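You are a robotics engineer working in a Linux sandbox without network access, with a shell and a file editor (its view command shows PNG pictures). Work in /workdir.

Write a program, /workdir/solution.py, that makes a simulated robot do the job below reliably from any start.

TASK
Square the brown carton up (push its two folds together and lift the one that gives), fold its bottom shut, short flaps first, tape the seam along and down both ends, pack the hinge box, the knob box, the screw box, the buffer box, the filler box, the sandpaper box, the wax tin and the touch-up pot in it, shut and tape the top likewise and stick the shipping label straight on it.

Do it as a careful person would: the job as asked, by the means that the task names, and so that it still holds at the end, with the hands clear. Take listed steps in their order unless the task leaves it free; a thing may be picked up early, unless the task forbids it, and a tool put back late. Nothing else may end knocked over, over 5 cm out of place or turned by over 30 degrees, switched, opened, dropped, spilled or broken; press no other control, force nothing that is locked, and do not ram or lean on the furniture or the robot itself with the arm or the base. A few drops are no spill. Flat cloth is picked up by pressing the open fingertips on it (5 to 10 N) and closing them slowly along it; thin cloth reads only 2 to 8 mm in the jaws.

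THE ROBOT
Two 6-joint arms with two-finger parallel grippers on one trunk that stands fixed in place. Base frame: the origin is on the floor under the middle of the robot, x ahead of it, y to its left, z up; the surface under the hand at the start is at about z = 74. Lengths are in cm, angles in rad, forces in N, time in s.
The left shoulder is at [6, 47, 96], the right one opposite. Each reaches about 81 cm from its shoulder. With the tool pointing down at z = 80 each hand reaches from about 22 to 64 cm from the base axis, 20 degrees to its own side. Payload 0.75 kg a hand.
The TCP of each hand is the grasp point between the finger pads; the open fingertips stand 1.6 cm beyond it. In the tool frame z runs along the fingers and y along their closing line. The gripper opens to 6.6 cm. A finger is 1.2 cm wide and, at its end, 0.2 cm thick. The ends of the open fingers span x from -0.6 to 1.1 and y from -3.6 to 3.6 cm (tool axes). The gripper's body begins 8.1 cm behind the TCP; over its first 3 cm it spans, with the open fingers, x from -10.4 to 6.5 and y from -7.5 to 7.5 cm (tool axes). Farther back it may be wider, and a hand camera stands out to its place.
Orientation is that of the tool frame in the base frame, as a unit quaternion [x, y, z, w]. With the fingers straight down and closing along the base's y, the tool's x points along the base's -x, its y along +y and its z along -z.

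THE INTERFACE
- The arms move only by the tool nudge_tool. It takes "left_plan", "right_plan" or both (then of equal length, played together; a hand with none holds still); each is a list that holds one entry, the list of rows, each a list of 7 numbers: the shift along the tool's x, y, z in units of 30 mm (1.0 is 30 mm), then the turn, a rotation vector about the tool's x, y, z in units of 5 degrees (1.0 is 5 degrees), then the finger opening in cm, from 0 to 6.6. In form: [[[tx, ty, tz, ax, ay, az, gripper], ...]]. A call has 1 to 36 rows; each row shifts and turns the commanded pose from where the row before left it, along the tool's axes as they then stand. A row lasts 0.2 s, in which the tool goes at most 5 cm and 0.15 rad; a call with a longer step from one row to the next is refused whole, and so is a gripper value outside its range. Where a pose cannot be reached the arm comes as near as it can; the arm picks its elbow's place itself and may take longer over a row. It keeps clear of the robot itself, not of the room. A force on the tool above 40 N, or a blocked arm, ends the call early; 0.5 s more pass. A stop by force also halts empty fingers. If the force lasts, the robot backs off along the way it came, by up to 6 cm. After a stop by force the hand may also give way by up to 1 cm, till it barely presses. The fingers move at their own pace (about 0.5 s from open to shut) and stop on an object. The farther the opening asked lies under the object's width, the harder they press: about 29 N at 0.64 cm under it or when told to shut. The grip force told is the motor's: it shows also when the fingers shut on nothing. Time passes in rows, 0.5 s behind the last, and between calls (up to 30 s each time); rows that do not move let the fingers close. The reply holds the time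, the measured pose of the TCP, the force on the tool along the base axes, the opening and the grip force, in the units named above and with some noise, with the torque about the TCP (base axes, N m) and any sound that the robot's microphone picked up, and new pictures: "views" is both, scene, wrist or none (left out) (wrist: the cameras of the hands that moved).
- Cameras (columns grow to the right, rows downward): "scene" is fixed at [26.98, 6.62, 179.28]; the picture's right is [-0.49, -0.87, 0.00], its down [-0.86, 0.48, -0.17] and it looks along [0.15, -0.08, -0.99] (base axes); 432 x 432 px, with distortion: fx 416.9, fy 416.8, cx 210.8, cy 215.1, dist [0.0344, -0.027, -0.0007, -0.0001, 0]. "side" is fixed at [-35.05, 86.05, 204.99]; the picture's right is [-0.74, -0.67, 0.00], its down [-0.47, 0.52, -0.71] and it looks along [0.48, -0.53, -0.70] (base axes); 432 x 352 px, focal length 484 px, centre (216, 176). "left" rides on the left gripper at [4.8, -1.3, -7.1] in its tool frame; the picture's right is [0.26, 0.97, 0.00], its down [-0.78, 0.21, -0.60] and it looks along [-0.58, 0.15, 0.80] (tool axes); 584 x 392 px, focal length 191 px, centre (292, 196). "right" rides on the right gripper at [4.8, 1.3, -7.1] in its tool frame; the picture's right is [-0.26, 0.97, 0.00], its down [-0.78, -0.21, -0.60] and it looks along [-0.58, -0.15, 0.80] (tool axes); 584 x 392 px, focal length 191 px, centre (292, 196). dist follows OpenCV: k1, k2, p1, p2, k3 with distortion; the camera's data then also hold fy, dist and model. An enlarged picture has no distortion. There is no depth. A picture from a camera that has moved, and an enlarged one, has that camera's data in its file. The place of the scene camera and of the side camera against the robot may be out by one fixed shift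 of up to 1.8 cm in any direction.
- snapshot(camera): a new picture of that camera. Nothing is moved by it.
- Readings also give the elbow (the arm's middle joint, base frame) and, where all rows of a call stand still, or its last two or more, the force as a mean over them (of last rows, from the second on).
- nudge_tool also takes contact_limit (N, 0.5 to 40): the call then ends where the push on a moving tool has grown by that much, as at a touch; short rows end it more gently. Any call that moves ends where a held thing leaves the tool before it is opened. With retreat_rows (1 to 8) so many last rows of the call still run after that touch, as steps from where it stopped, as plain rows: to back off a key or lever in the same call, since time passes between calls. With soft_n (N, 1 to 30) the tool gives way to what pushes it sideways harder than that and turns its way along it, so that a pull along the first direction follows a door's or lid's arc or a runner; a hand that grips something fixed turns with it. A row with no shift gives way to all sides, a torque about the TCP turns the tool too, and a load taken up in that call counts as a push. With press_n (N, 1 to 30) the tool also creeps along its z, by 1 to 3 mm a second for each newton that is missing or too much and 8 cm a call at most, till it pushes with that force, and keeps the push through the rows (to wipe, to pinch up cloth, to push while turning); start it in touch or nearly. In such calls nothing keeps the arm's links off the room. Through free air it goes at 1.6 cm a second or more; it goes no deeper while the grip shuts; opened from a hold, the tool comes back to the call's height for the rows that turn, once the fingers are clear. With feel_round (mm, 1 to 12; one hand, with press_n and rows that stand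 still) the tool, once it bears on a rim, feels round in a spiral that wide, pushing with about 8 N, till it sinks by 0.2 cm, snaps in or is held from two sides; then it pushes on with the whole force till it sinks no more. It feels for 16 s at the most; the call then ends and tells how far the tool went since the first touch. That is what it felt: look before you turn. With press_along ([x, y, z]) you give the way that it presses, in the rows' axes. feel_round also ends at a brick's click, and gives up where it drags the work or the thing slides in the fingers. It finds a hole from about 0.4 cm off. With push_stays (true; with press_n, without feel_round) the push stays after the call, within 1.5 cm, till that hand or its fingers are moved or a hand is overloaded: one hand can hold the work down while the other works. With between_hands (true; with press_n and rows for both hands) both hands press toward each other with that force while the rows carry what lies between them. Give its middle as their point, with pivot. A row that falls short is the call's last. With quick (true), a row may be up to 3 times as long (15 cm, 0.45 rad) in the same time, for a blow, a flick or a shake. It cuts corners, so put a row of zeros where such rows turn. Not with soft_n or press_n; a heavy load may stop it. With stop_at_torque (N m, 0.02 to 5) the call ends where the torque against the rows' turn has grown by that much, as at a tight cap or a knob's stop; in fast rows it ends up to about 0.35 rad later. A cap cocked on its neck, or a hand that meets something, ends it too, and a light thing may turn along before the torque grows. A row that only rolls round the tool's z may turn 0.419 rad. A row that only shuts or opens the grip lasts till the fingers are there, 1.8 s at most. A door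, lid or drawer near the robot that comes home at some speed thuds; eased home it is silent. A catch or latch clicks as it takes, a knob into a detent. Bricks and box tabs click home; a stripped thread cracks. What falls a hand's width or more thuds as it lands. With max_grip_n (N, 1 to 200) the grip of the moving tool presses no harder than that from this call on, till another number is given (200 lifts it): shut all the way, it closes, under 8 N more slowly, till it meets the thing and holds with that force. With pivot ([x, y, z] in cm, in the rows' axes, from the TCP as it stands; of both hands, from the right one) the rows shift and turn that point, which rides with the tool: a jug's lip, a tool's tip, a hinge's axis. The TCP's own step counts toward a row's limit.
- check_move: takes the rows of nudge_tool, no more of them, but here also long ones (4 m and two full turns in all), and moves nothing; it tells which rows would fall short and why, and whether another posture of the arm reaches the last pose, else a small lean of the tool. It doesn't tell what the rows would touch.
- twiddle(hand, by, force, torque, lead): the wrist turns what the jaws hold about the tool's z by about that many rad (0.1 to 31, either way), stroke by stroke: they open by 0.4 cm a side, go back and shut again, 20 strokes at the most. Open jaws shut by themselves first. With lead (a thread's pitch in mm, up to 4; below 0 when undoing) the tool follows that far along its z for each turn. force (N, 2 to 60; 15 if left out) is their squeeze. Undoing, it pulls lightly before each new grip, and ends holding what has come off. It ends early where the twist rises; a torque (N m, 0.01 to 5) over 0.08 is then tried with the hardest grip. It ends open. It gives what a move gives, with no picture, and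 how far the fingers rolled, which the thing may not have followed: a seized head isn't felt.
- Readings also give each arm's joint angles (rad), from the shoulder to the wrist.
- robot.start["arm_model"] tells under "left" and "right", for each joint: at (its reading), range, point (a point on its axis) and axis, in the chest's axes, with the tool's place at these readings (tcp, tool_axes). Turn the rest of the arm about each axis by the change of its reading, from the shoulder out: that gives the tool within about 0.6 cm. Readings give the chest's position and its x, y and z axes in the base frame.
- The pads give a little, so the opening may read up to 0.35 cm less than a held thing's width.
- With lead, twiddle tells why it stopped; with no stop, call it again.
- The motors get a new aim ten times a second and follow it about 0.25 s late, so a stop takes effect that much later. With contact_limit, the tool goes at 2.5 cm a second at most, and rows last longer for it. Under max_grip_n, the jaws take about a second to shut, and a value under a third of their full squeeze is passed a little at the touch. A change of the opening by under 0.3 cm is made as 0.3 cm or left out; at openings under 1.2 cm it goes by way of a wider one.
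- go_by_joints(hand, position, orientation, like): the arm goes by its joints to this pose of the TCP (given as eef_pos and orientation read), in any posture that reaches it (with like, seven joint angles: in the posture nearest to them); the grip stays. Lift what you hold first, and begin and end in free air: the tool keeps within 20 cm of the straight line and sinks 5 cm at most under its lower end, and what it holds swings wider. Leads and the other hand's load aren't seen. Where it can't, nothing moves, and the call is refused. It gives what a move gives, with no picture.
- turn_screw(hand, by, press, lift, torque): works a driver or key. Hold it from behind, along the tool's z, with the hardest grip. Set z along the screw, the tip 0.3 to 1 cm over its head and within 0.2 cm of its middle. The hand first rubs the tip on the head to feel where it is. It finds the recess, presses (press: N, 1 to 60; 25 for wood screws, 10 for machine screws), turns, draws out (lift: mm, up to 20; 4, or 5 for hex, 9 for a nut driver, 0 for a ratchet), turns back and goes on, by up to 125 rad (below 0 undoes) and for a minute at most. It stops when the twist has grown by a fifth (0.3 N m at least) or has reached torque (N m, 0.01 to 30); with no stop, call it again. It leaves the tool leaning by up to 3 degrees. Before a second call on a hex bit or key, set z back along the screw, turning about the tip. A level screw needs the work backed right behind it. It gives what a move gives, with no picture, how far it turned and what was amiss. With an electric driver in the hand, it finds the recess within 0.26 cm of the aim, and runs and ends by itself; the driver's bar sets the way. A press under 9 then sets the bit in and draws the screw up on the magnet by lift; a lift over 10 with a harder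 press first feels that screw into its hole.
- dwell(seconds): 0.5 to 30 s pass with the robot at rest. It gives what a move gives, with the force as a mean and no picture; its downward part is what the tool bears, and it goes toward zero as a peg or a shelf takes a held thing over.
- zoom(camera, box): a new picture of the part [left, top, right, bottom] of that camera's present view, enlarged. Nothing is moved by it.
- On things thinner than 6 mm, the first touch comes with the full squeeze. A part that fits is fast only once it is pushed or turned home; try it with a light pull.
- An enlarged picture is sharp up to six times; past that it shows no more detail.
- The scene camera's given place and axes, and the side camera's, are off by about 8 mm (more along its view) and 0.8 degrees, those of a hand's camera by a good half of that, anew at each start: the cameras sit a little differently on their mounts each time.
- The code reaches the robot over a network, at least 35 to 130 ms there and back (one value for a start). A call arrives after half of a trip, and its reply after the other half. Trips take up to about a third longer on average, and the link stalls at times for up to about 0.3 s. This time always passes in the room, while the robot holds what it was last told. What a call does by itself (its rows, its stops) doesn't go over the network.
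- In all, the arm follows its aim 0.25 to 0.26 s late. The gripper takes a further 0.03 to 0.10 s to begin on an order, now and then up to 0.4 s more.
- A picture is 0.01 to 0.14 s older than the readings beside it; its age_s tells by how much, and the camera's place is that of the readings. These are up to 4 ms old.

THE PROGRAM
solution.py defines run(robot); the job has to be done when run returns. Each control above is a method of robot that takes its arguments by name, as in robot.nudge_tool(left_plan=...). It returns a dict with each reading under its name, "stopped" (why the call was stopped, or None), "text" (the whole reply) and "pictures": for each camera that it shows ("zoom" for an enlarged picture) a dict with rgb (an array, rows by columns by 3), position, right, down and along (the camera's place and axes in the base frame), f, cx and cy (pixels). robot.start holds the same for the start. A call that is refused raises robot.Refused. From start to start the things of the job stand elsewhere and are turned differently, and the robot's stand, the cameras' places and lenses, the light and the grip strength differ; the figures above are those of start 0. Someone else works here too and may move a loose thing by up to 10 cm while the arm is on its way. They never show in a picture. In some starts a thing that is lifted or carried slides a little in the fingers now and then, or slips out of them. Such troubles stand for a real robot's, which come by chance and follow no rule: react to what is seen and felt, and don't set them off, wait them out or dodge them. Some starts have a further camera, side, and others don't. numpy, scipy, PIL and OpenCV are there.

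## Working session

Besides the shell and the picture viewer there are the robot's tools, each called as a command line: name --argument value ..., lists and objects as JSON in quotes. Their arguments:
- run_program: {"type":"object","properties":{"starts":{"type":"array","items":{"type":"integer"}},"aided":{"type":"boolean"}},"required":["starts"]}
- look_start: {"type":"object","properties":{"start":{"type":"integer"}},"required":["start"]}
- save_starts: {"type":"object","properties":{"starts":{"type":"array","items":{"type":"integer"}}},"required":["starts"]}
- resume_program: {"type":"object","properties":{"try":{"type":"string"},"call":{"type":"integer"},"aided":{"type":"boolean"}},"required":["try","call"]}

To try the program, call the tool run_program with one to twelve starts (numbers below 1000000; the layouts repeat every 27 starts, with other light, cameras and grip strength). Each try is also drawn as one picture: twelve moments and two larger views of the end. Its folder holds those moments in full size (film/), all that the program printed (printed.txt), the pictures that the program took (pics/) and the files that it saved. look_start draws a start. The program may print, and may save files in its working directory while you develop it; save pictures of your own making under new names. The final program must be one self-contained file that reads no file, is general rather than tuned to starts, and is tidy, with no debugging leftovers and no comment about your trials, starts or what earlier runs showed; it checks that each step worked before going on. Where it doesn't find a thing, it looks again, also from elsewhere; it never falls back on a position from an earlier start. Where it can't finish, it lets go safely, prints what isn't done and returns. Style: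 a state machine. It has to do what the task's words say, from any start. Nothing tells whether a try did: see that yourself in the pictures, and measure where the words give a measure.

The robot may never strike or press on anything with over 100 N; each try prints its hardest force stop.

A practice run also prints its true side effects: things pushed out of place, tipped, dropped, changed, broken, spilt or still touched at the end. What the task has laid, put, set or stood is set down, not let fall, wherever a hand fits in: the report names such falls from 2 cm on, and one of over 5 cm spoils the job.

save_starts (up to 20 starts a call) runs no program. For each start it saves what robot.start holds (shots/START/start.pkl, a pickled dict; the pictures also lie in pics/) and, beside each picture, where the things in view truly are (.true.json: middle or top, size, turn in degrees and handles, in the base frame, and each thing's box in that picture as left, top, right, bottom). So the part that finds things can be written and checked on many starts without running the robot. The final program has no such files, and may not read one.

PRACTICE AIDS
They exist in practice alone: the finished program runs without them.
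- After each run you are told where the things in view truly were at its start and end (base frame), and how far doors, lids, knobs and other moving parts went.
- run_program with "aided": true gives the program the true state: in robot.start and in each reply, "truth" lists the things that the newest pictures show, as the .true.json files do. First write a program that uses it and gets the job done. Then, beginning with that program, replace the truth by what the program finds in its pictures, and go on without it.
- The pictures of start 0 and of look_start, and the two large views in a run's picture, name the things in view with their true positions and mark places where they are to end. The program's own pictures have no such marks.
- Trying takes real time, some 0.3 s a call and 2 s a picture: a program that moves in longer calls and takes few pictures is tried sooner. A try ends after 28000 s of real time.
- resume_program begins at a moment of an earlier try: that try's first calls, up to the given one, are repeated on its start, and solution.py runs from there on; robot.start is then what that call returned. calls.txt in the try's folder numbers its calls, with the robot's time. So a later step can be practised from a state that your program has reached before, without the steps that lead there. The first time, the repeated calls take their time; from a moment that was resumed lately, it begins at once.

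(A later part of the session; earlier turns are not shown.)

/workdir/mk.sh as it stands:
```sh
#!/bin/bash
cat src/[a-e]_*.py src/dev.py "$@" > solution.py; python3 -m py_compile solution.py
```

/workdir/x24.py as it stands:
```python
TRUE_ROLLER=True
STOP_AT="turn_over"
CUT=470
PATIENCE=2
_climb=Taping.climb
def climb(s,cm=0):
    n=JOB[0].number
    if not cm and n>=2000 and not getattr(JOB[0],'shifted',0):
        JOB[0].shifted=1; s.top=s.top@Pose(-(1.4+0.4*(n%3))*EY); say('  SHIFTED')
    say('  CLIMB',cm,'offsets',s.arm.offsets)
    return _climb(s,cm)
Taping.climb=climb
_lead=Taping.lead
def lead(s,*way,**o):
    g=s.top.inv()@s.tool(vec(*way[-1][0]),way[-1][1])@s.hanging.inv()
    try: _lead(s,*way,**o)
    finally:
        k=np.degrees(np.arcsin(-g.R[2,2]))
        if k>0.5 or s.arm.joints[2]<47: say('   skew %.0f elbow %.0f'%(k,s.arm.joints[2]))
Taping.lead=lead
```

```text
truly, at the end (base frame, cm): brown carton middle [46.0, 1.5, 74.2], turned -90.0 degrees; hinge box middle [32.9, 19.0, 75.8], turned 73.0 degrees; brown carton inside top [41.5, 1.5, 82.8], turned -90.0 degrees; knob box middle [32.4, 32.3, 76.0], turned 118.0 degrees; screw box middle [66.3, 12.0, 75.4], turned 46.0 degrees; buffer box middle [46.3, 35.9, 75.1], turned 18.0 degrees; filler box middle [53.5, 21.5, 75.1], turned -87.0 degrees; sandpaper box middle [54.4, 37.0, 75.2], turned 88.0 degrees; wax tin middle [44.5, 26.7, 75.3], turned -158.0 degrees; touch-up pot middle [65.8, 36.7, 76.0], turned 157.0 degrees; shipping label middle [70.5, -23.0, 81.5], turned -90.0 degrees; brown carton back bottom flap middle [36.6, -15.5, 75.2], turned to 0.0 degrees (shut 90.0, open 0.0); brown carton left bottom flap middle [37.0, 5.0, 74.9], turned to 0.0 degrees (shut 90.0, open 0.0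); brown carton back wall middle [46.0, -15.5, 75.2], turned to 178.0 degrees (shut 90.0, open 0.0); brown carton right bottom flap middle [37.0, -19.0, 74.5], turned to -0.0 degrees (shut 90.0, open 0.0); brown carton left wall middle [46.0, 5.0, 74.9], turned to 2.0 degrees (shut 90.0, open 0.0)
truly, parts that move: brown carton left bottom flap turns from 90 (shut) to 0 (open) degrees: 0 at the start, 0 to 0 on the way, 0 at the end; brown carton left wall turns from 90 (shut) to 0 (open) degrees: 2 at the start, 2 to 2 on the way, 2 at the end; brown carton front bottom flap turns from 90 (shut) to 0 (open) degrees: 0 at the start, 0 to 0 on the way, 0 at the end; brown carton back bottom flap turns from 90 (shut) to 0 (open) degrees: 0 at the start, 0 to 0 on the way, 0 at the end; brown carton right bottom flap turns from 90 (shut) to 0 (open) degrees: -0 at the start, -0 to -0 on the way, -0 at the end; brown carton back wall turns from 90 (shut) to 0 (open) degrees: 178 at the start, 178 to 178 on the way, 178 at the end; brown carton right wall turns from 90 (shut) to 0 (open) degrees: 2 at the start, 2 to 2 on the way, 2 at the end; brown carton right top flap turns from 90 (shut) to 0 (open) degrees: -0 at the start, -0 to -0 on the way, -0 at the end

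start 1033: the program ran to its end; ended at 22 s after 9 calls; force stops 0; side effects: none; picture: runs/101_start1033/film.png
truly, at the start (base frame, cm): brown carton middle [42.2, 0.3, 74.2], turned -74.0 degrees; hinge box middle [41.7, 24.3, 75.8], turned -117.0 degrees; brown carton inside top [38.0, -0.9, 82.8], turned -74.0 degrees; knob box middle [33.5, 30.2, 76.0], turned -86.0 degrees; screw box middle [66.4, 22.1, 75.4], turned -13.0 degrees; buffer box middle [65.8, 11.8, 75.1], turned 99.0 degrees; filler box middle [61.5, 36.7, 75.1], turned -67.0 degrees; sandpaper box middle [33.3, 37.8, 75.2], turned 0.0 degrees; wax tin middle [55.0, 18.7, 75.3], turned 58.0 degrees; touch-up pot middle [53.1, 27.0, 76.0], turned 51.0 degrees; shipping label middle [72.3, -22.3, 81.5], turned -75.0 degrees; brown carton left bottom flap middle [32.6, 1.2, 74.9], turned to 0.0 degrees (shut 90.0, open 0.0); brown carton front bottom flap middle [33.2, -2.3, 74.2], turned to 0.0 degrees (shut 90.0, open 0.0); brown carton left wall middle [41.3, 3.7, 74.9], turned to 2.0 degrees (shut 90.0, open 0.0); end rail middle [44.0, 47.5, 84.3], turned -90.0 degrees; middle rail middle [50.5, 47.5, 84.3], turned -90.0 degrees
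truly, at the end (base frame, cm): hinge box middle [41.7, 24.3, 75.8], turned -117.0 degrees; brown carton inside top [38.0, -0.9, 82.8], turned -74.0 degrees; knob box middle [33.5, 30.2, 76.0], turned -86.0 degrees; screw box middle [66.4, 22.1, 75.4], turned -13.0 degrees; buffer box middle [65.8, 11.8, 75.1], turned 99.0 degrees; filler box middle [61.5, 36.7, 75.1], turned -67.0 degrees; sandpaper box middle [33.3, 37.8, 75.2], turned 0.0 degrees; wax tin middle [55.0, 18.7, 75.3], turned 58.0 degrees; touch-up pot middle [53.1, 27.0, 76.0], turned 51.0 degrees; shipping label middle [72.3, -22.3, 81.5], turned -75.0 degrees; brown carton back bottom flap middle [37.9, -18.6, 75.2], turned to 0.0 degrees (shut 90.0, open 0.0); brown carton back wall middle [46.9, -16.0, 75.2], turned to 178.0 degrees (shut 90.0, open 0.0); brown carton left wall middle [41.3, 3.7, 74.9], turned to 2.0 degrees (shut 90.0, open 0.0); brown carton right bottom flap middle [39.3, -21.9, 74.5], turned to -0.0 degrees (shut 90.0, open 0.0); brown carton left bottom flap middle [32.6, 1.2, 74.9], turned to 0.0 degrees (shut 90.0, open 0.0); brown carton front bottom flap middle [33.2, -2.3, 74.2], turned to 0.0 degrees (shut 90.0, open 0.0)
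truly, parts that move: brown carton left bottom flap turns from 90 (shut) to 0 (open) degrees: 0 at the start, 0 to 0 on the way, 0 at the end; brown carton front bottom flap turns from 90 (shut) to 0 (open) degrees: 0 at the start, 0 to 0 on the way, 0 at the end; brown carton left wall turns from 90 (shut) to 0 (open) degrees: 2 at the start, 2 to 2 on the way, 2 at the end; brown carton back bottom flap turns from 90 (shut) to 0 (open) degrees: 0 at the start, 0 to 0 on the way, 0 at the end; brown carton right bottom flap turns from 90 (shut) to 0 (open) degrees: -0 at the start, -0 to -0 on the way, -0 at the end; brown carton back wall turns from 90 (shut) to 0 (open) degrees: 178 at the start, 178 to 178 on the way, 178 at the end; brown carton right wall turns from 90 (shut) to 0 (open) degrees: 2 at the start, 2 to 2 on the way, 2 at the end; brown carton right top flap turns from 90 (shut) to 0 (open) degrees: -0 at the start, -0 to -0 on the way, -0 at the end

start 1032: the program ran to its end; ended at 23 s after 9 calls; force stops 0; side effects: none; picture: runs/101_start1032/film.png
truly, at the start (base frame, cm): brown carton middle [46.0, 1.5, 74.2], turned -90.0 degrees; hinge box middle [34.3, 21.9, 75.8], turned -177.0 degrees; brown carton inside top [41.5, 1.5, 82.8], turned -90.0 degrees; knob box middle [33.3, 35.2, 76.0], turned 141.0 degrees; screw box middle [52.7, 19.1, 75.4], turned -60.0 degrees; buffer box middle [43.7, 30.4, 75.1], turned 155.0 degrees; filler box middle [63.8, 11.6, 75.1], turned -111.0 degrees; sandpaper box middle [53.5, 37.5, 75.2], turned 166.0 degrees; wax tin middle [42.2, 18.2, 75.3], turned 173.0 degrees; touch-up pot middle [68.2, 30.5, 76.0], turned 52.0 degrees; shipping label middle [70.5,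 -23.0, 81.5], turned -90.0 degrees; end rail middle [44.0, 47.5, 84.3], turned -90.0 degrees; middle rail middle [50.5, 47.5, 84.3], turned -90.0 degrees; end rail middle [57.0, 47.5, 84.3], turned -90.0 degrees; pin hinge middle [35.5, 44.7, 76.0], turned -90.0 degrees; brown carton front bottom flap middle [36.6, 1.5, 74.2], turned to 0.0 degrees (shut 90.0, open 0.0)
truly, at the end (base frame, cm): hinge box middle [34.3, 21.9, 75.8], turned -177.0 degrees; brown carton inside top [41.5, 1.5, 82.8], turned -90.0 degrees; knob box middle [33.3, 35.2, 76.0], turned 141.0 degrees; screw box middle [52.7, 19.1, 75.4], turned -60.0 degrees; buffer box middle [43.7, 30.4, 75.1], turned 155.0 degrees; filler box middle [63.8, 11.6, 75.1], turned -111.0 degrees; sandpaper box middle [53.5, 37.5, 75.2], turned 166.0 degrees; wax tin middle [42.2, 18.2, 75.3], turned 173.0 degrees; touch-up pot middle [68.2, 30.5, 76.0], turned 52.0 degrees; shipping label middle [70.5, -23.0, 81.5], turned -90.0 degrees; brown carton back bottom flap middle [36.6, -15.5, 75.2], turned to 0.0 degrees (shut 90.0, open 0.0); brown carton left bottom flap middle [37.0, 5.0, 74.9], turned to 0.0 degrees (shut 90.0, open 0.0); brown carton back wall middle [46.0, -15.5, 75.2], turned to 178.0 degrees (shut 90.0, open 0.0); brown carton left wall middle [46.0, 5.0, 74.9], turned to 2.0 degrees (shut 90.0, open 0.0); brown carton right bottom flap middle [37.0, -19.0, 74.5], turned to -0.0 degrees (shut 90.0, open 0.0); brown carton front bottom flap middle [36.6, 1.5, 74.2], turned to 0.0 degrees (shut 90.0, open 0.0)
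truly, parts that move: brown carton front bottom flap turns from 90 (shut) to 0 (open) degrees: 0 at the start, 0 to 0 on the way, 0 at the end; brown carton back bottom flap turns from 90 (shut) to 0 (open) degrees: 0 at the start, 0 to 0 on the way, 0 at the end; brown carton right bottom flap turns from 90 (shut) to 0 (open) degrees: -0 at the start, -0 to -0 on the way, -0 at the end; brown carton left bottom flap turns from 90 (shut) to 0 (open) degrees: 0 at the start, 0 to 0 on the way, 0 at the end; brown carton back wall turns from 90 (shut) to 0 (open) degrees: 178 at the start, 178 to 178 on the way, 178 at the end; brown carton right wall turns from 90 (shut) to 0 (open) degrees: 2 at the start, 2 to 2 on the way, 2 at the end; brown carton right top flap turns from 90 (shut) to 0 (open) degrees: -0 at the start, -0 to -0 on the way, -0 at the end; brown carton back top flap turns from 90 (shut) to 0 (open) degrees: 0 at the start, 0 to 0 on the way, 0 at the end

start 2000: the program ran to its end; ended at 23 s after 9 calls; force stops 0; side effects: none; picture: runs/101_start2000/film.png
truly, at the start (base frame, cm): brown carton middle [41.0, -3.5, 74.2], turned -90.0 degrees; hinge box middle [37.1, 13.9, 75.8], turned -92.0 degrees; brown carton inside top [36.5, -3.5, 82.8], turned -90.0 degrees; knob box middle [27.5, 25.7, 76.0], turned 158.0 degrees; screw box middle [65.2, 21.4, 75.4], turned -83.0 degrees; buffer box middle [35.7, 29.5, 75.1], turned -169.0 degrees; filler box middle [52.3, 16.1, 75.1], turned -78.0 degrees; sandpaper box middle [47.8, 30.5, 75.2], turned -45.0 degrees; wax tin middle [61.5, -5.5, 75.3], turned -15.0 degrees; touch-up pot middle [36.5, 22.1, 76.0], turned -11.0 degrees; shipping label middle [65.5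, -28.0, 81.5], turned -90.0 degrees; brown carton left bottom flap middle [32.0, 0.0, 74.9], turned to 0.0 degrees (shut 90.0, open 0.0); brown carton front bottom flap middle [31.6, -3.5, 74.2], turned to 0.0 degrees (shut 90.0, open 0.0); brown carton left wall middle [41.0, 0.0, 74.9], turned to 2.0 degrees (shut 90.0, open 0.0); brown carton back bottom flap middle [31.6, -20.5, 75.2], turned to 0.0 degrees (shut 90.0, open 0.0); brown carton back wall middle [41.0, -20.5, 75.2], turned to 178.0 degrees (shut 90.0, open 0.0)
truly, at the end (base frame, cm): brown carton middle [41.0, -3.5, 74.2], turned -90.0 degrees; hinge box middle [37.1, 13.9, 75.8], turned -92.0 degrees; brown carton inside top [36.5, -3.5, 82.8], turned -90.0 degrees; knob box middle [27.5, 25.7, 76.0], turned 158.0 degrees; screw box middle [65.2, 21.4, 75.4], turned -83.0 degrees; buffer box middle [35.7, 29.5, 75.1], turned -169.0 degrees; filler box middle [52.3, 16.1, 75.1], turned -78.0 degrees; sandpaper box middle [47.8, 30.5, 75.2], turned -45.0 degrees; wax tin middle [61.5, -5.5, 75.3], turned -15.0 degrees; touch-up pot middle [36.5, 22.1, 76.0], turned -11.0 degrees; shipping label middle [65.5, -28.0, 81.5], turned -90.0 degrees; brown carton back wall middle [41.0, -20.5, 75.2], turned to 178.0 degrees (shut 90.0, open 0.0); brown carton back bottom flap middle [31.6, -20.5, 75.2], turned to 0.0 degrees (shut 90.0, open 0.0); brown carton left wall middle [41.0, 0.0, 74.9], turned to 2.0 degrees (shut 90.0, open 0.0); brown carton front bottom flap middle [31.6, -3.5, 74.2], turned to 0.0 degrees (shut 90.0, open 0.0); brown carton left bottom flap middle [32.0, 0.0, 74.9], turned to 0.0 degrees (shut 90.0, open 0.0)
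truly, parts that move: brown carton left bottom flap turns from 90 (shut) to 0 (open) degrees: 0 at the start, 0 to 0 on the way, 0 at the end; brown carton front bottom flap turns from 90 (shut) to 0 (open) degrees: 0 at the start, 0 to 0 on the way, 0 at the end; brown carton left wall turns from 90 (shut) to 0 (open) degrees: 2 at the start, 2 to 2 on the way, 2 at the end; brown carton back bottom flap turns from 90 (shut) to 0 (open) degrees: 0 at the start, 0 to 0 on the way, 0 at the end; brown carton back wall turns from 90 (shut) to 0 (open) degrees: 178 at the start, 178 to 178 on the way, 178 at the end; brown carton right bottom flap turns from 90 (shut) to 0 (open) degrees: -0 at the start, -0 to -0 on the way, -0 at the end; brown carton right wall turns from 90 (shut) to 0 (open) degrees: 2 at the start, 2 to 2 on the way, 2 at the end; brown carton right top flap turns from 90 (shut) to 0 (open) degrees: -0 at the start, -0 to -0 on the way, -0 at the end

start 2001: the program ran to its end; ended at 22 s after 9 calls; force stops 0; side effects: none; picture: runs/101_start2001/film.png
truly, at the start (base frame, cm): brown carton middle [36.4, -2.0, 74.2], turned -87.0 degrees; hinge box middle [32.6, 17.6, 75.8], turned -41.0 degrees; brown carton inside top [31.9, -2.3, 82.8], turned -87.0 degrees; knob box middle [35.3, 30.6, 76.0], turned 110.0 degrees; screw box middle [41.1, 20.0, 75.4], turned 84.0 degrees; buffer box middle [48.2, 21.7, 75.1], turned -13.0 degrees; filler box middle [61.9, 7.4, 75.1], turned -67.0 degrees; sandpaper box middle [45.5, 33.6, 75.2], turned 173.0 degrees; wax tin middle [61.7, -6.9, 75.3], turned 124.0 degrees; touch-up pot middle [60.0, 35.8, 76.0], turned -13.0 degrees; shipping label middle [68.3, -30.4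, 81.5], turned -102.0 degrees; middle rail middle [45.5, 42.5, 84.3], turned -90.0 degrees; end rail middle [39.0, 42.5, 84.3], turned -90.0 degrees; end rail middle [52.0, 42.5, 84.3], turned -90.0 degrees; brown carton back wall middle [37.4, -19.0, 75.2], turned to 178.0 degrees (shut 90.0, open 0.0); brown carton back bottom flap middle [28.0, -19.5, 75.2], turned to 0.0 degrees (shut 90.0, open 0.0)
truly, at the end (base frame, cm): brown carton middle [36.4, -2.0, 74.2], turned -87.0 degrees; hinge box middle [32.6, 17.6, 75.8], turned -41.0 degrees; brown carton inside top [31.9, -2.3, 82.8], turned -87.0 degrees; knob box middle [35.3, 30.6, 76.0], turned 110.0 degrees; screw box middle [41.1, 20.0, 75.4], turned 84.0 degrees; buffer box middle [48.2, 21.7, 75.1], turned -13.0 degrees; filler box middle [61.9, 7.4, 75.1], turned -67.0 degrees; sandpaper box middle [45.5, 33.6, 75.2], turned 173.0 degrees; wax tin middle [61.7, -6.9, 75.3], turned 124.0 degrees; touch-up pot middle [60.0, 35.8, 76.0], turned -13.0 degrees; shipping label middle [68.3, -30.4, 81.5], turned -102.0 degrees; brown carton back wall middle [37.4, -19.0, 75.2], turned to 178.0 degrees (shut 90.0, open 0.0); brown carton back top flap middle [46.7, -18.4, 75.2], turned to 0.0 degrees (shut 90.0, open 0.0); brown carton left wall middle [36.2, 1.5, 74.9], turned to 2.0 degrees (shut 90.0, open 0.0); brown carton back bottom flap middle [28.0, -19.5, 75.2], turned to 0.0 degrees (shut 90.0, open 0.0); brown carton right wall middle [37.6, -22.5, 74.5], turned to 2.0 degrees (shut 90.0, open 0.0)
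truly, parts that move: brown carton back wall turns from 90 (shut) to 0 (open) degrees: 178 at the start, 178 to 178 on the way, 178 at the end; brown carton back bottom flap turns from 90 (shut) to 0 (open) degrees: 0 at the start, 0 to 0 on the way, 0 at the end; brown carton right bottom flap turns from 90 (shut) to 0 (open) degrees: -0 at the start, -0 to -0 on the way, -0 at the end; brown carton right wall turns from 90 (shut) to 0 (open) degrees: 2 at the start, 2 to 2 on the way, 2 at the end; brown carton left wall turns from 90 (shut) to 0 (open) degrees: 2 at the start, 2 to 2 on the way, 2 at the end; brown carton right top flap turns from 90 (shut) to 0 (open) degrees: -0 at the start, -0 to -0 on the way, -0 at the end; brown carton back top flap turns from 90 (shut) to 0 (open) degrees: 0 at the start, 0 to 0 on the way, 0 at the end; brown carton left top flap turns from 90 (shut) to 0 (open) degrees: 0 at the start, 0 to 0 on the way, 0 at the end

start 2002: the program ran to its end; ended at 22 s after 9 calls; force stops 0; side effects: none; picture: runs/101_start2002/film.png
truly, at the start (base frame, cm): brown carton middle [35.8, -15.6, 74.2], turned -90.0 degrees; hinge box middle [34.7, 16.6, 75.8], turned 121.0 degrees; brown carton inside top [31.3, -15.6, 82.8], turned -90.0 degrees; knob box middle [33.5, 3.8, 76.0], turned -55.0 degrees; screw box middle [57.4, -5.9, 75.4], turned -35.0 degrees; buffer box middle [39.5, 24.6, 75.1], turned -2.0 degrees; filler box middle [57.6, -20.7, 75.1], turned 93.0 degrees; sandpaper box middle [48.0, 22.0, 75.2], turned 88.0 degrees; wax tin middle [46.1, 8.0, 75.3], turned -178.0 degrees; touch-up pot middle [54.6, 13.8, 76.0], turned -64.0 degrees; shipping label middle [70.9, -40.3,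 81.5], turned -99.0 degrees; end rail middle [39.0, 32.5, 84.3], turned -90.0 degrees; brown carton left wall middle [35.8, -12.1, 74.9], turned to 2.0 degrees (shut 90.0, open 0.0); brown carton back wall middle [35.8, -32.6, 75.2], turned to 178.0 degrees (shut 90.0, open 0.0); brown carton front top flap middle [45.1, -15.6, 74.2], turned to 0.0 degrees (shut 90.0, open 0.0); brown carton left top flap middle [44.8, -12.1, 74.9], turned to 0.0 degrees (shut 90.0, open 0.0)
truly, at the end (base frame, cm): brown carton middle [35.8, -15.6, 74.2], turned -90.0 degrees; hinge box middle [34.7, 16.6, 75.8], turned 121.0 degrees; brown carton inside top [31.3, -15.6, 82.8], turned -90.0 degrees; knob box middle [33.5, 3.8, 76.0], turned -55.0 degrees; screw box middle [57.4, -5.9, 75.4], turned -35.0 degrees; buffer box middle [39.5, 24.6, 75.1], turned -2.0 degrees; filler box middle [57.6, -20.7, 75.1], turned 93.0 degrees; sandpaper box middle [48.0, 22.0, 75.2], turned 88.0 degrees; wax tin middle [46.1, 8.0, 75.3], turned -178.0 degrees; touch-up pot middle [54.6, 13.8, 76.0], turned -64.0 degrees; shipping label middle [70.9, -40.3, 81.5], turned -99.0 degrees; end rail middle [39.0, 32.5, 84.3], turned -90.0 degrees; middle rail middle [45.5, 32.5, 84.3], turned -90.0 degrees; brown carton left wall middle [35.8, -12.1, 74.9], turned to 2.0 degrees (shut 90.0, open 0.0); end rail middle [52.0, 32.5, 84.3], turned -90.0 degrees; brown carton left top flap middle [44.8, -12.1, 74.9], turned to 0.0 degrees (shut 90.0, open 0.0)
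truly, parts that move: brown carton left wall turns from 90 (shut) to 0 (open) degrees: 2 at the start, 2 to 2 on the way, 2 at the end; brown carton back wall turns from 90 (shut) to 0 (open) degrees: 178 at the start, 178 to 178 on the way, 178 at the end; brown carton front top flap turns from 90 (shut) to 0 (open) degrees: 0 at the start, 0 to 0 on the way, 0 at the end; brown carton left top flap turns from 90 (shut) to 0 (open) degrees: 0 at the start, 0 to 0 on the way, 0 at the end; brown carton left bottom flap turns from 90 (shut) to 0 (open) degrees: 0 at the start, 0 to 0 on the way, 0 at the end; brown carton front bottom flap turns from 90 (shut) to 0 (open) degrees: 0 at the start, 0 to 0 on the way, 0 at the end; brown carton right wall turns from 90 (shut) to 0 (open) degrees: 2 at the start, 2 to 2 on the way, 2 at the end; brown carton back top flap turns from 90 (shut) to 0 (open) degrees: 0 at the start, 0 to 0 on the way, 0 at the end

start 2025: the program ran to its end; ended at 22 s after 9 calls; force stops 0; side effects: none; picture: runs/101_start2025/film.png
truly, at the start (base frame, cm): brown carton middle [41.0, -13.5, 74.2], turned -90.0 degrees; hinge box middle [32.4, 3.3, 75.8], turned 84.0 degrees; brown carton inside top [36.5, -13.5, 82.8], turned -90.0 degrees; knob box middle [61.9, 24.4, 76.0], turned -104.0 degrees; screw box middle [50.0, 20.0, 75.4], turned 102.0 degrees; buffer box middle [42.2, 18.4, 75.1], turned 163.0 degrees; filler box middle [48.0, 10.0, 75.1], turned -100.0 degrees; sandpaper box middle [31.8, 15.8, 75.2], turned -106.0 degrees; wax tin middle [60.7, 8.6, 75.3], turned -54.0 degrees; touch-up pot middle [63.3, -11.2, 76.0], turned 9.0 degrees; shipping label middle [65.5, -38.0, 81.5],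 turned -90.0 degrees; end rail middle [39.0, 32.5, 84.3], turned -90.0 degrees; brown carton left bottom flap middle [32.0, -10.0, 74.9], turned to 0.0 degrees (shut 90.0, open 0.0); brown carton front bottom flap middle [31.6, -13.5, 74.2], turned to 0.0 degrees (shut 90.0, open 0.0); middle rail middle [45.5, 32.5, 84.3], turned -90.0 degrees; brown carton left wall middle [41.0, -10.0, 74.9], turned to 2.0 degrees (shut 90.0, open 0.0)
truly, at the end (base frame, cm): brown carton middle [41.0, -13.5, 74.2], turned -90.0 degrees; hinge box middle [32.4, 3.3, 75.8], turned 84.0 degrees; brown carton inside top [36.5, -13.5, 82.8], turned -90.0 degrees; knob box middle [61.9, 24.4, 76.0], turned -104.0 degrees; screw box middle [50.0, 20.0, 75.4], turned 102.0 degrees; buffer box middle [42.2, 18.4, 75.1], turned 163.0 degrees; filler box middle [48.0, 10.0, 75.1], turned -100.0 degrees; sandpaper box middle [31.8, 15.8, 75.2], turned -106.0 degrees; wax tin middle [60.7, 8.6, 75.3], turned -54.0 degrees; touch-up pot middle [63.3, -11.2, 76.0], turned 9.0 degrees; shipping label middle [65.5, -38.0, 81.5], turned -90.0 degrees; end rail middle [39.0, 32.5, 84.3], turned -90.0 degrees; middle rail middle [45.5, 32.5, 84.3], turned -90.0 degrees; brown carton left wall middle [41.0, -10.0, 74.9], turned to 2.0 degrees (shut 90.0, open 0.0); brown carton left bottom flap middle [32.0, -10.0, 74.9], turned to 0.0 degrees (shut 90.0, open 0.0); end rail middle [52.0, 32.5, 84.3], turned -90.0 degrees
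truly, parts that move: brown carton left bottom flap turns from 90 (shut) to 0 (open) degrees: 0 at the start, 0 to 0 on the way, 0 at the end; brown carton front bottom flap turns from 90 (shut) to 0 (open) degrees: 0 at the start, 0 to 0 on the way, 0 at the end; brown carton left wall turns from 90 (shut) to 0 (open) degrees: 2 at the start, 2 to 2 on the way, 2 at the end; brown carton right bottom flap turns from 90 (shut) to 0 (open) degrees: -0 at the start, -0 to -0 on the way, -0 at the end; brown carton right wall turns from 90 (shut) to 0 (open) degrees: 2 at the start, 2 to 2 on the way, 2 at the end; brown carton back top flap turns from 90 (shut) to 0 (open) degrees: 0 at the start, 0 to 0 on the way, 0 at the end; brown carton right top flap turns from 90 (shut) to 0 (open) degrees: -0 at the start, -0 to -0 on the way, -0 at the end; brown carton left top flap turns from 90 (shut) to 0 (open) degrees: 0 at the start, 0 to 0 on the way, 0 at the end

start 2006: the program ran to its end; ended at 23 s after 9 calls; force stops 0; side effects: none; picture: runs/101_start2006/film.png
truly, at the start (base frame, cm): brown carton middle [44.8, -1.9, 74.2], turned -85.0 degrees; hinge box middle [32.7, 13.5, 75.8], turned -7.0 degrees; brown carton inside top [40.3, -2.3, 82.8], turned -85.0 degrees; knob box middle [31.6, 23.3, 76.0], turned -139.0 degrees; screw box middle [47.7, 19.2, 75.4], turned -98.0 degrees; buffer box middle [41.1, 22.5, 75.1], turned 90.0 degrees; filler box middle [61.3, 35.6, 75.1], turned -143.0 degrees; sandpaper box middle [62.2, 8.1, 75.2], turned -87.0 degrees; wax tin middle [58.6, 25.3, 75.3], turned -154.0 degrees; touch-up pot middle [49.1, 28.5, 76.0], turned 159.0 degrees; shipping label middle [66.2, -26.2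, 81.5], turned -94.0 degrees; brown carton back bottom flap middle [36.9, -19.7, 75.2], turned to 0.0 degrees (shut 90.0, open 0.0); brown carton front bottom flap middle [35.4, -2.8, 74.2], turned to 0.0 degrees (shut 90.0, open 0.0); brown carton left bottom flap middle [35.5, 0.8, 74.9], turned to 0.0 degrees (shut 90.0, open 0.0); brown carton right bottom flap middle [37.6, -23.2, 74.5], turned to -0.0 degrees (shut 90.0, open 0.0); brown carton back wall middle [46.3, -18.9, 75.2], turned to 178.0 degrees (shut 90.0, open 0.0)
truly, at the end (base frame, cm): brown carton middle [44.8, -1.9, 74.2], turned -85.0 degrees; hinge box middle [32.7, 13.5, 75.8], turned -7.0 degrees; brown carton inside top [40.3, -2.3, 82.8], turned -85.0 degrees; knob box middle [31.6, 23.3, 76.0], turned -139.0 degrees; screw box middle [47.7, 19.2, 75.4], turned -98.0 degrees; buffer box middle [41.1, 22.5, 75.1], turned 90.0 degrees; filler box middle [61.3, 35.6, 75.1], turned -143.0 degrees; sandpaper box middle [62.2, 8.1, 75.2], turned -87.0 degrees; wax tin middle [58.6, 25.3, 75.3], turned -154.0 degrees; touch-up pot middle [49.1, 28.5, 76.0], turned 159.0 degrees; shipping label middle [66.2, -26.2, 81.5], turned -94.0 degrees; brown carton back bottom flap middle [36.9, -19.7, 75.2], turned to 0.0 degrees (shut 90.0, open 0.0); brown carton back wall middle [46.3, -18.9, 75.2], turned to 178.0 degrees (shut 90.0, open 0.0); brown carton front bottom flap middle [35.4, -2.8, 74.2], turned to 0.0 degrees (shut 90.0, open 0.0); brown carton right bottom flap middle [37.6, -23.2, 74.5], turned to -0.0 degrees (shut 90.0, open 0.0); brown carton left bottom flap middle [35.5, 0.8, 74.9], turned to 0.0 degrees (shut 90.0, open 0.0)
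truly, parts that move: brown carton back bottom flap turns from 90 (shut) to 0 (open) degrees: 0 at the start, 0 to 0 on the way, 0 at the end; brown carton front bottom flap turns from 90 (shut) to 0 (open) degrees: 0 at the start, 0 to 0 on the way, 0 at the end; brown carton left bottom flap turns from 90 (shut) to 0 (open) degrees: 0 at the start, 0 to 0 on the way, 0 at the end; brown carton right bottom flap turns from 90 (shut) to 0 (open) degrees: -0 at the start, -0 to -0 on the way, -0 at the end; brown carton back wall turns from 90 (shut) to 0 (open) degrees: 178 at the start, 178 to 178 on the way, 178 at the end; brown carton right wall turns from 90 (shut) to 0 (open) degrees: 2 at the start, 2 to 2 on the way, 2 at the end; brown carton right top flap turns from 90 (shut) to 0 (open) degrees: -0 at the start, -0 to -0 on the way, -0 at the end; brown carton back top flap turns from 90 (shut) to 0 (open) degrees: 0 at the start, 0 to 0 on the way, 0 at the end

start 2011: the program ran to its end; ended at 23 s after 9 calls; force stops 0; side effects: none; picture: runs/101_start2011/film.png
truly, at the start (base frame, cm): brown carton middle [41.0, -13.5, 74.2], turned -90.0 degrees; hinge box middle [31.5, 6.5, 75.8], turned -87.0 degrees; brown carton inside top [36.5, -13.5, 82.8], turned -90.0 degrees; knob box middle [45.9, 24.0, 76.0], turned -177.0 degrees; screw box middle [40.0, 6.5, 75.4], turned -92.0 degrees; buffer box middle [40.4, 14.0, 75.1], turned 61.0 degrees; filler box middle [64.7, 18.9, 75.1], turned -102.0 degrees; sandpaper box middle [56.9, 17.6, 75.2], turned 156.0 degrees; wax tin middle [57.8, -1.7, 75.3], turned -89.0 degrees; touch-up pot middle [57.1, 8.9, 76.0], turned -59.0 degrees; shipping label middle [65.5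, -38.0, 81.5], turned -90.0 degrees; brown carton left bottom flap middle [32.0, -10.0, 74.9], turned to 0.0 degrees (shut 90.0, open 0.0); brown carton front bottom flap middle [31.6, -13.5, 74.2], turned to 0.0 degrees (shut 90.0, open 0.0); brown carton back bottom flap middle [31.6, -30.5, 75.2], turned to 0.0 degrees (shut 90.0, open 0.0); brown carton left wall middle [41.0, -10.0, 74.9], turned to 2.0 degrees (shut 90.0, open 0.0); end rail middle [39.0, 32.5, 84.3], turned -90.0 degrees
truly, at the end (base frame, cm): brown carton middle [41.0, -13.5, 74.2], turned -90.0 degrees; hinge box middle [31.5, 6.5, 75.8], turned -87.0 degrees; brown carton inside top [36.5, -13.5, 82.8], turned -90.0 degrees; knob box middle [45.9, 24.0, 76.0], turned -177.0 degrees; screw box middle [40.0, 6.5, 75.4], turned -92.0 degrees; buffer box middle [40.4, 14.0, 75.1], turned 61.0 degrees; filler box middle [64.7, 18.9, 75.1], turned -102.0 degrees; sandpaper box middle [56.9, 17.6, 75.2], turned 156.0 degrees; wax tin middle [57.8, -1.7, 75.3], turned -89.0 degrees; touch-up pot middle [57.1, 8.9, 76.0], turned -59.0 degrees; shipping label middle [65.5, -38.0, 81.5], turned -90.0 degrees; end rail middle [39.0, 32.5, 84.3], turned -90.0 degrees; middle rail middle [45.5, 32.5, 84.3], turned -90.0 degrees; brown carton left wall middle [41.0, -10.0, 74.9], turned to 2.0 degrees (shut 90.0, open 0.0); brown carton left bottom flap middle [32.0, -10.0, 74.9], turned to 0.0 degrees (shut 90.0, open 0.0); end rail middle [52.0, 32.5, 84.3], turned -90.0 degrees
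truly, parts that move: brown carton left bottom flap turns from 90 (shut) to 0 (open) degrees: 0 at the start, 0 to 0 on the way, 0 at the end; brown carton front bottom flap turns from 90 (shut) to 0 (open) degrees: 0 at the start, 0 to 0 on the way, 0 at the end; brown carton back bottom flap turns from 90 (shut) to 0 (open) degrees: 0 at the start, 0 to 0 on the way, 0 at the end; brown carton left wall turns from 90 (shut) to 0 (open) degrees: 2 at the start, 2 to 2 on the way, 2 at the end; brown carton right bottom flap turns from 90 (shut) to 0 (open) degrees: -0 at the start, -0 to -0 on the way, -0 at the end; brown carton right wall turns from 90 (shut) to 0 (open) degrees: 2 at the start, 2 to 2 on the way, 2 at the end; brown carton back top flap turns from 90 (shut) to 0 (open) degrees: 0 at the start, 0 to 0 on the way, 0 at the end; brown carton right top flap turns from 90 (shut) to 0 (open) degrees: -0 at the start, -0 to -0 on the way, -0 at the end
```

```bash
cd /workdir; tail -14 runs/101_start1006/log.txt | cut -c1-220; grep -n "^STOP_AT\|^RESUME\|^CUT" solution.py; grep -n "    def save" -A7 src/dev.py | cut -c1-200
```

```text
    pose, match = find_thing(views, thing, others, near)
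                  ~~~~~~~~~~^^^^^^^^^^^^^^^^^^^^^^^^^^^^
  File "solution.py", line 835, in find_thing
    x, match = fit(views, thing.look, model, [(*(spot - rz(yaw) @ thing.mark)[:2], yaw) for yaw in thing.yaws], thing.steps)
               ~~~^^^^^^^^^^^^^^^^^^^^^^^^^^^^^^^^^^^^^^^^^^^^^^^^^^^^^^^^^^^^^^^^^^^^^^^^^^^^^^^^^^^^^^^^^^^^^^^^^^^^^^^^^^
  File "solution.py", line 802, in fit
    rough = max((climb(score, x, steps, 1) for x in starts), key=lambda found: found[0])[1]
            ~~~^^^^^^^^^^^^^^^^^^^^^^^^^^^^^^^^^^^^^^^^^^^^^^^^^^^^^^^^^^^^^^^^^^^^^^^^^
  File "solution.py", line 802, in <genexpr>
    rough = max((climb(score, x, steps, 1) for x in starts), key=lambda found: found[0])[1]
                 ~~~~~^^^^^^^^^^^^^^^^^^^^
TypeError: climb() takes from 1 to 2 positional arguments but 4 were given

END survey 9 t 21 ['squaring the carton', 'shutting the bottom', 'taping the bottom', 'turning the carton over', 'packing', 'shutting the top', 'taping the top', 'labelling']
2844:RESUME={}
2845:STOP_AT=os.environ.get("STOP")
2868:CUT=1250
2871:STOP_AT="turn_over"
2872:CUT=470
112:    def save(s):
113-        d={k:v for k,v in vars(s).items() if k not in('robot','motion')}
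114-        if s.clutter is not None:
115-            if not os.path.exists('clutter.pkl'): pickle.dump(s.clutter,open('clutter.pkl','wb'))
116-            d.pop('clutter'); d['fixed']=[b for b in s.fixed if b is not s.clutter]
117-        with open('state.pkl','ab') as f: pickle.dump((s.robot.n,d),f)
118-    def restore(s,run,n):
119-        f=open('/workdir/runs/%s/state.pkl'%run,'rb')
--
196:    def save(s): pass
197-if DRY:
198-    def fit_carton(views,guesses,loose=None):
199-        if len(views)<2: say('  WARN',JOB[0].state,'views',len(views))
200-        return guesses[0],1
201-    Taping.firm_up=lambda s,st:0
202-    def fit_held_gun(view,last): return vec(0,0,float(os.environ.get('SWING',0))*last.any()+1e-3,0),1
203-    def refit(views,thing): return thing.pose,1
```

```bash
cd /workdir; sed -i 's/^def climb(/def dev_climb(/; s/^Taping.climb=climb/Taping.climb=dev_climb/; s/^def lead(/def dev_lead(/; s/^Taping.lead=lead/Taping.lead=dev_lead/; s/^CUT=470/CUT=440/' x24.py; ./mk.sh x24.py; grep -c "def climb\|def lead\|^_lead\|^_climb" solution.py; grep -n "^def climb\|^def lead\|^_lead\|^_climb" solution.py
```

```text
8
769:def climb(score, x, steps, halvings=4):
2874:_climb=Taping.climb
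2882:_lead=Taping.lead
```

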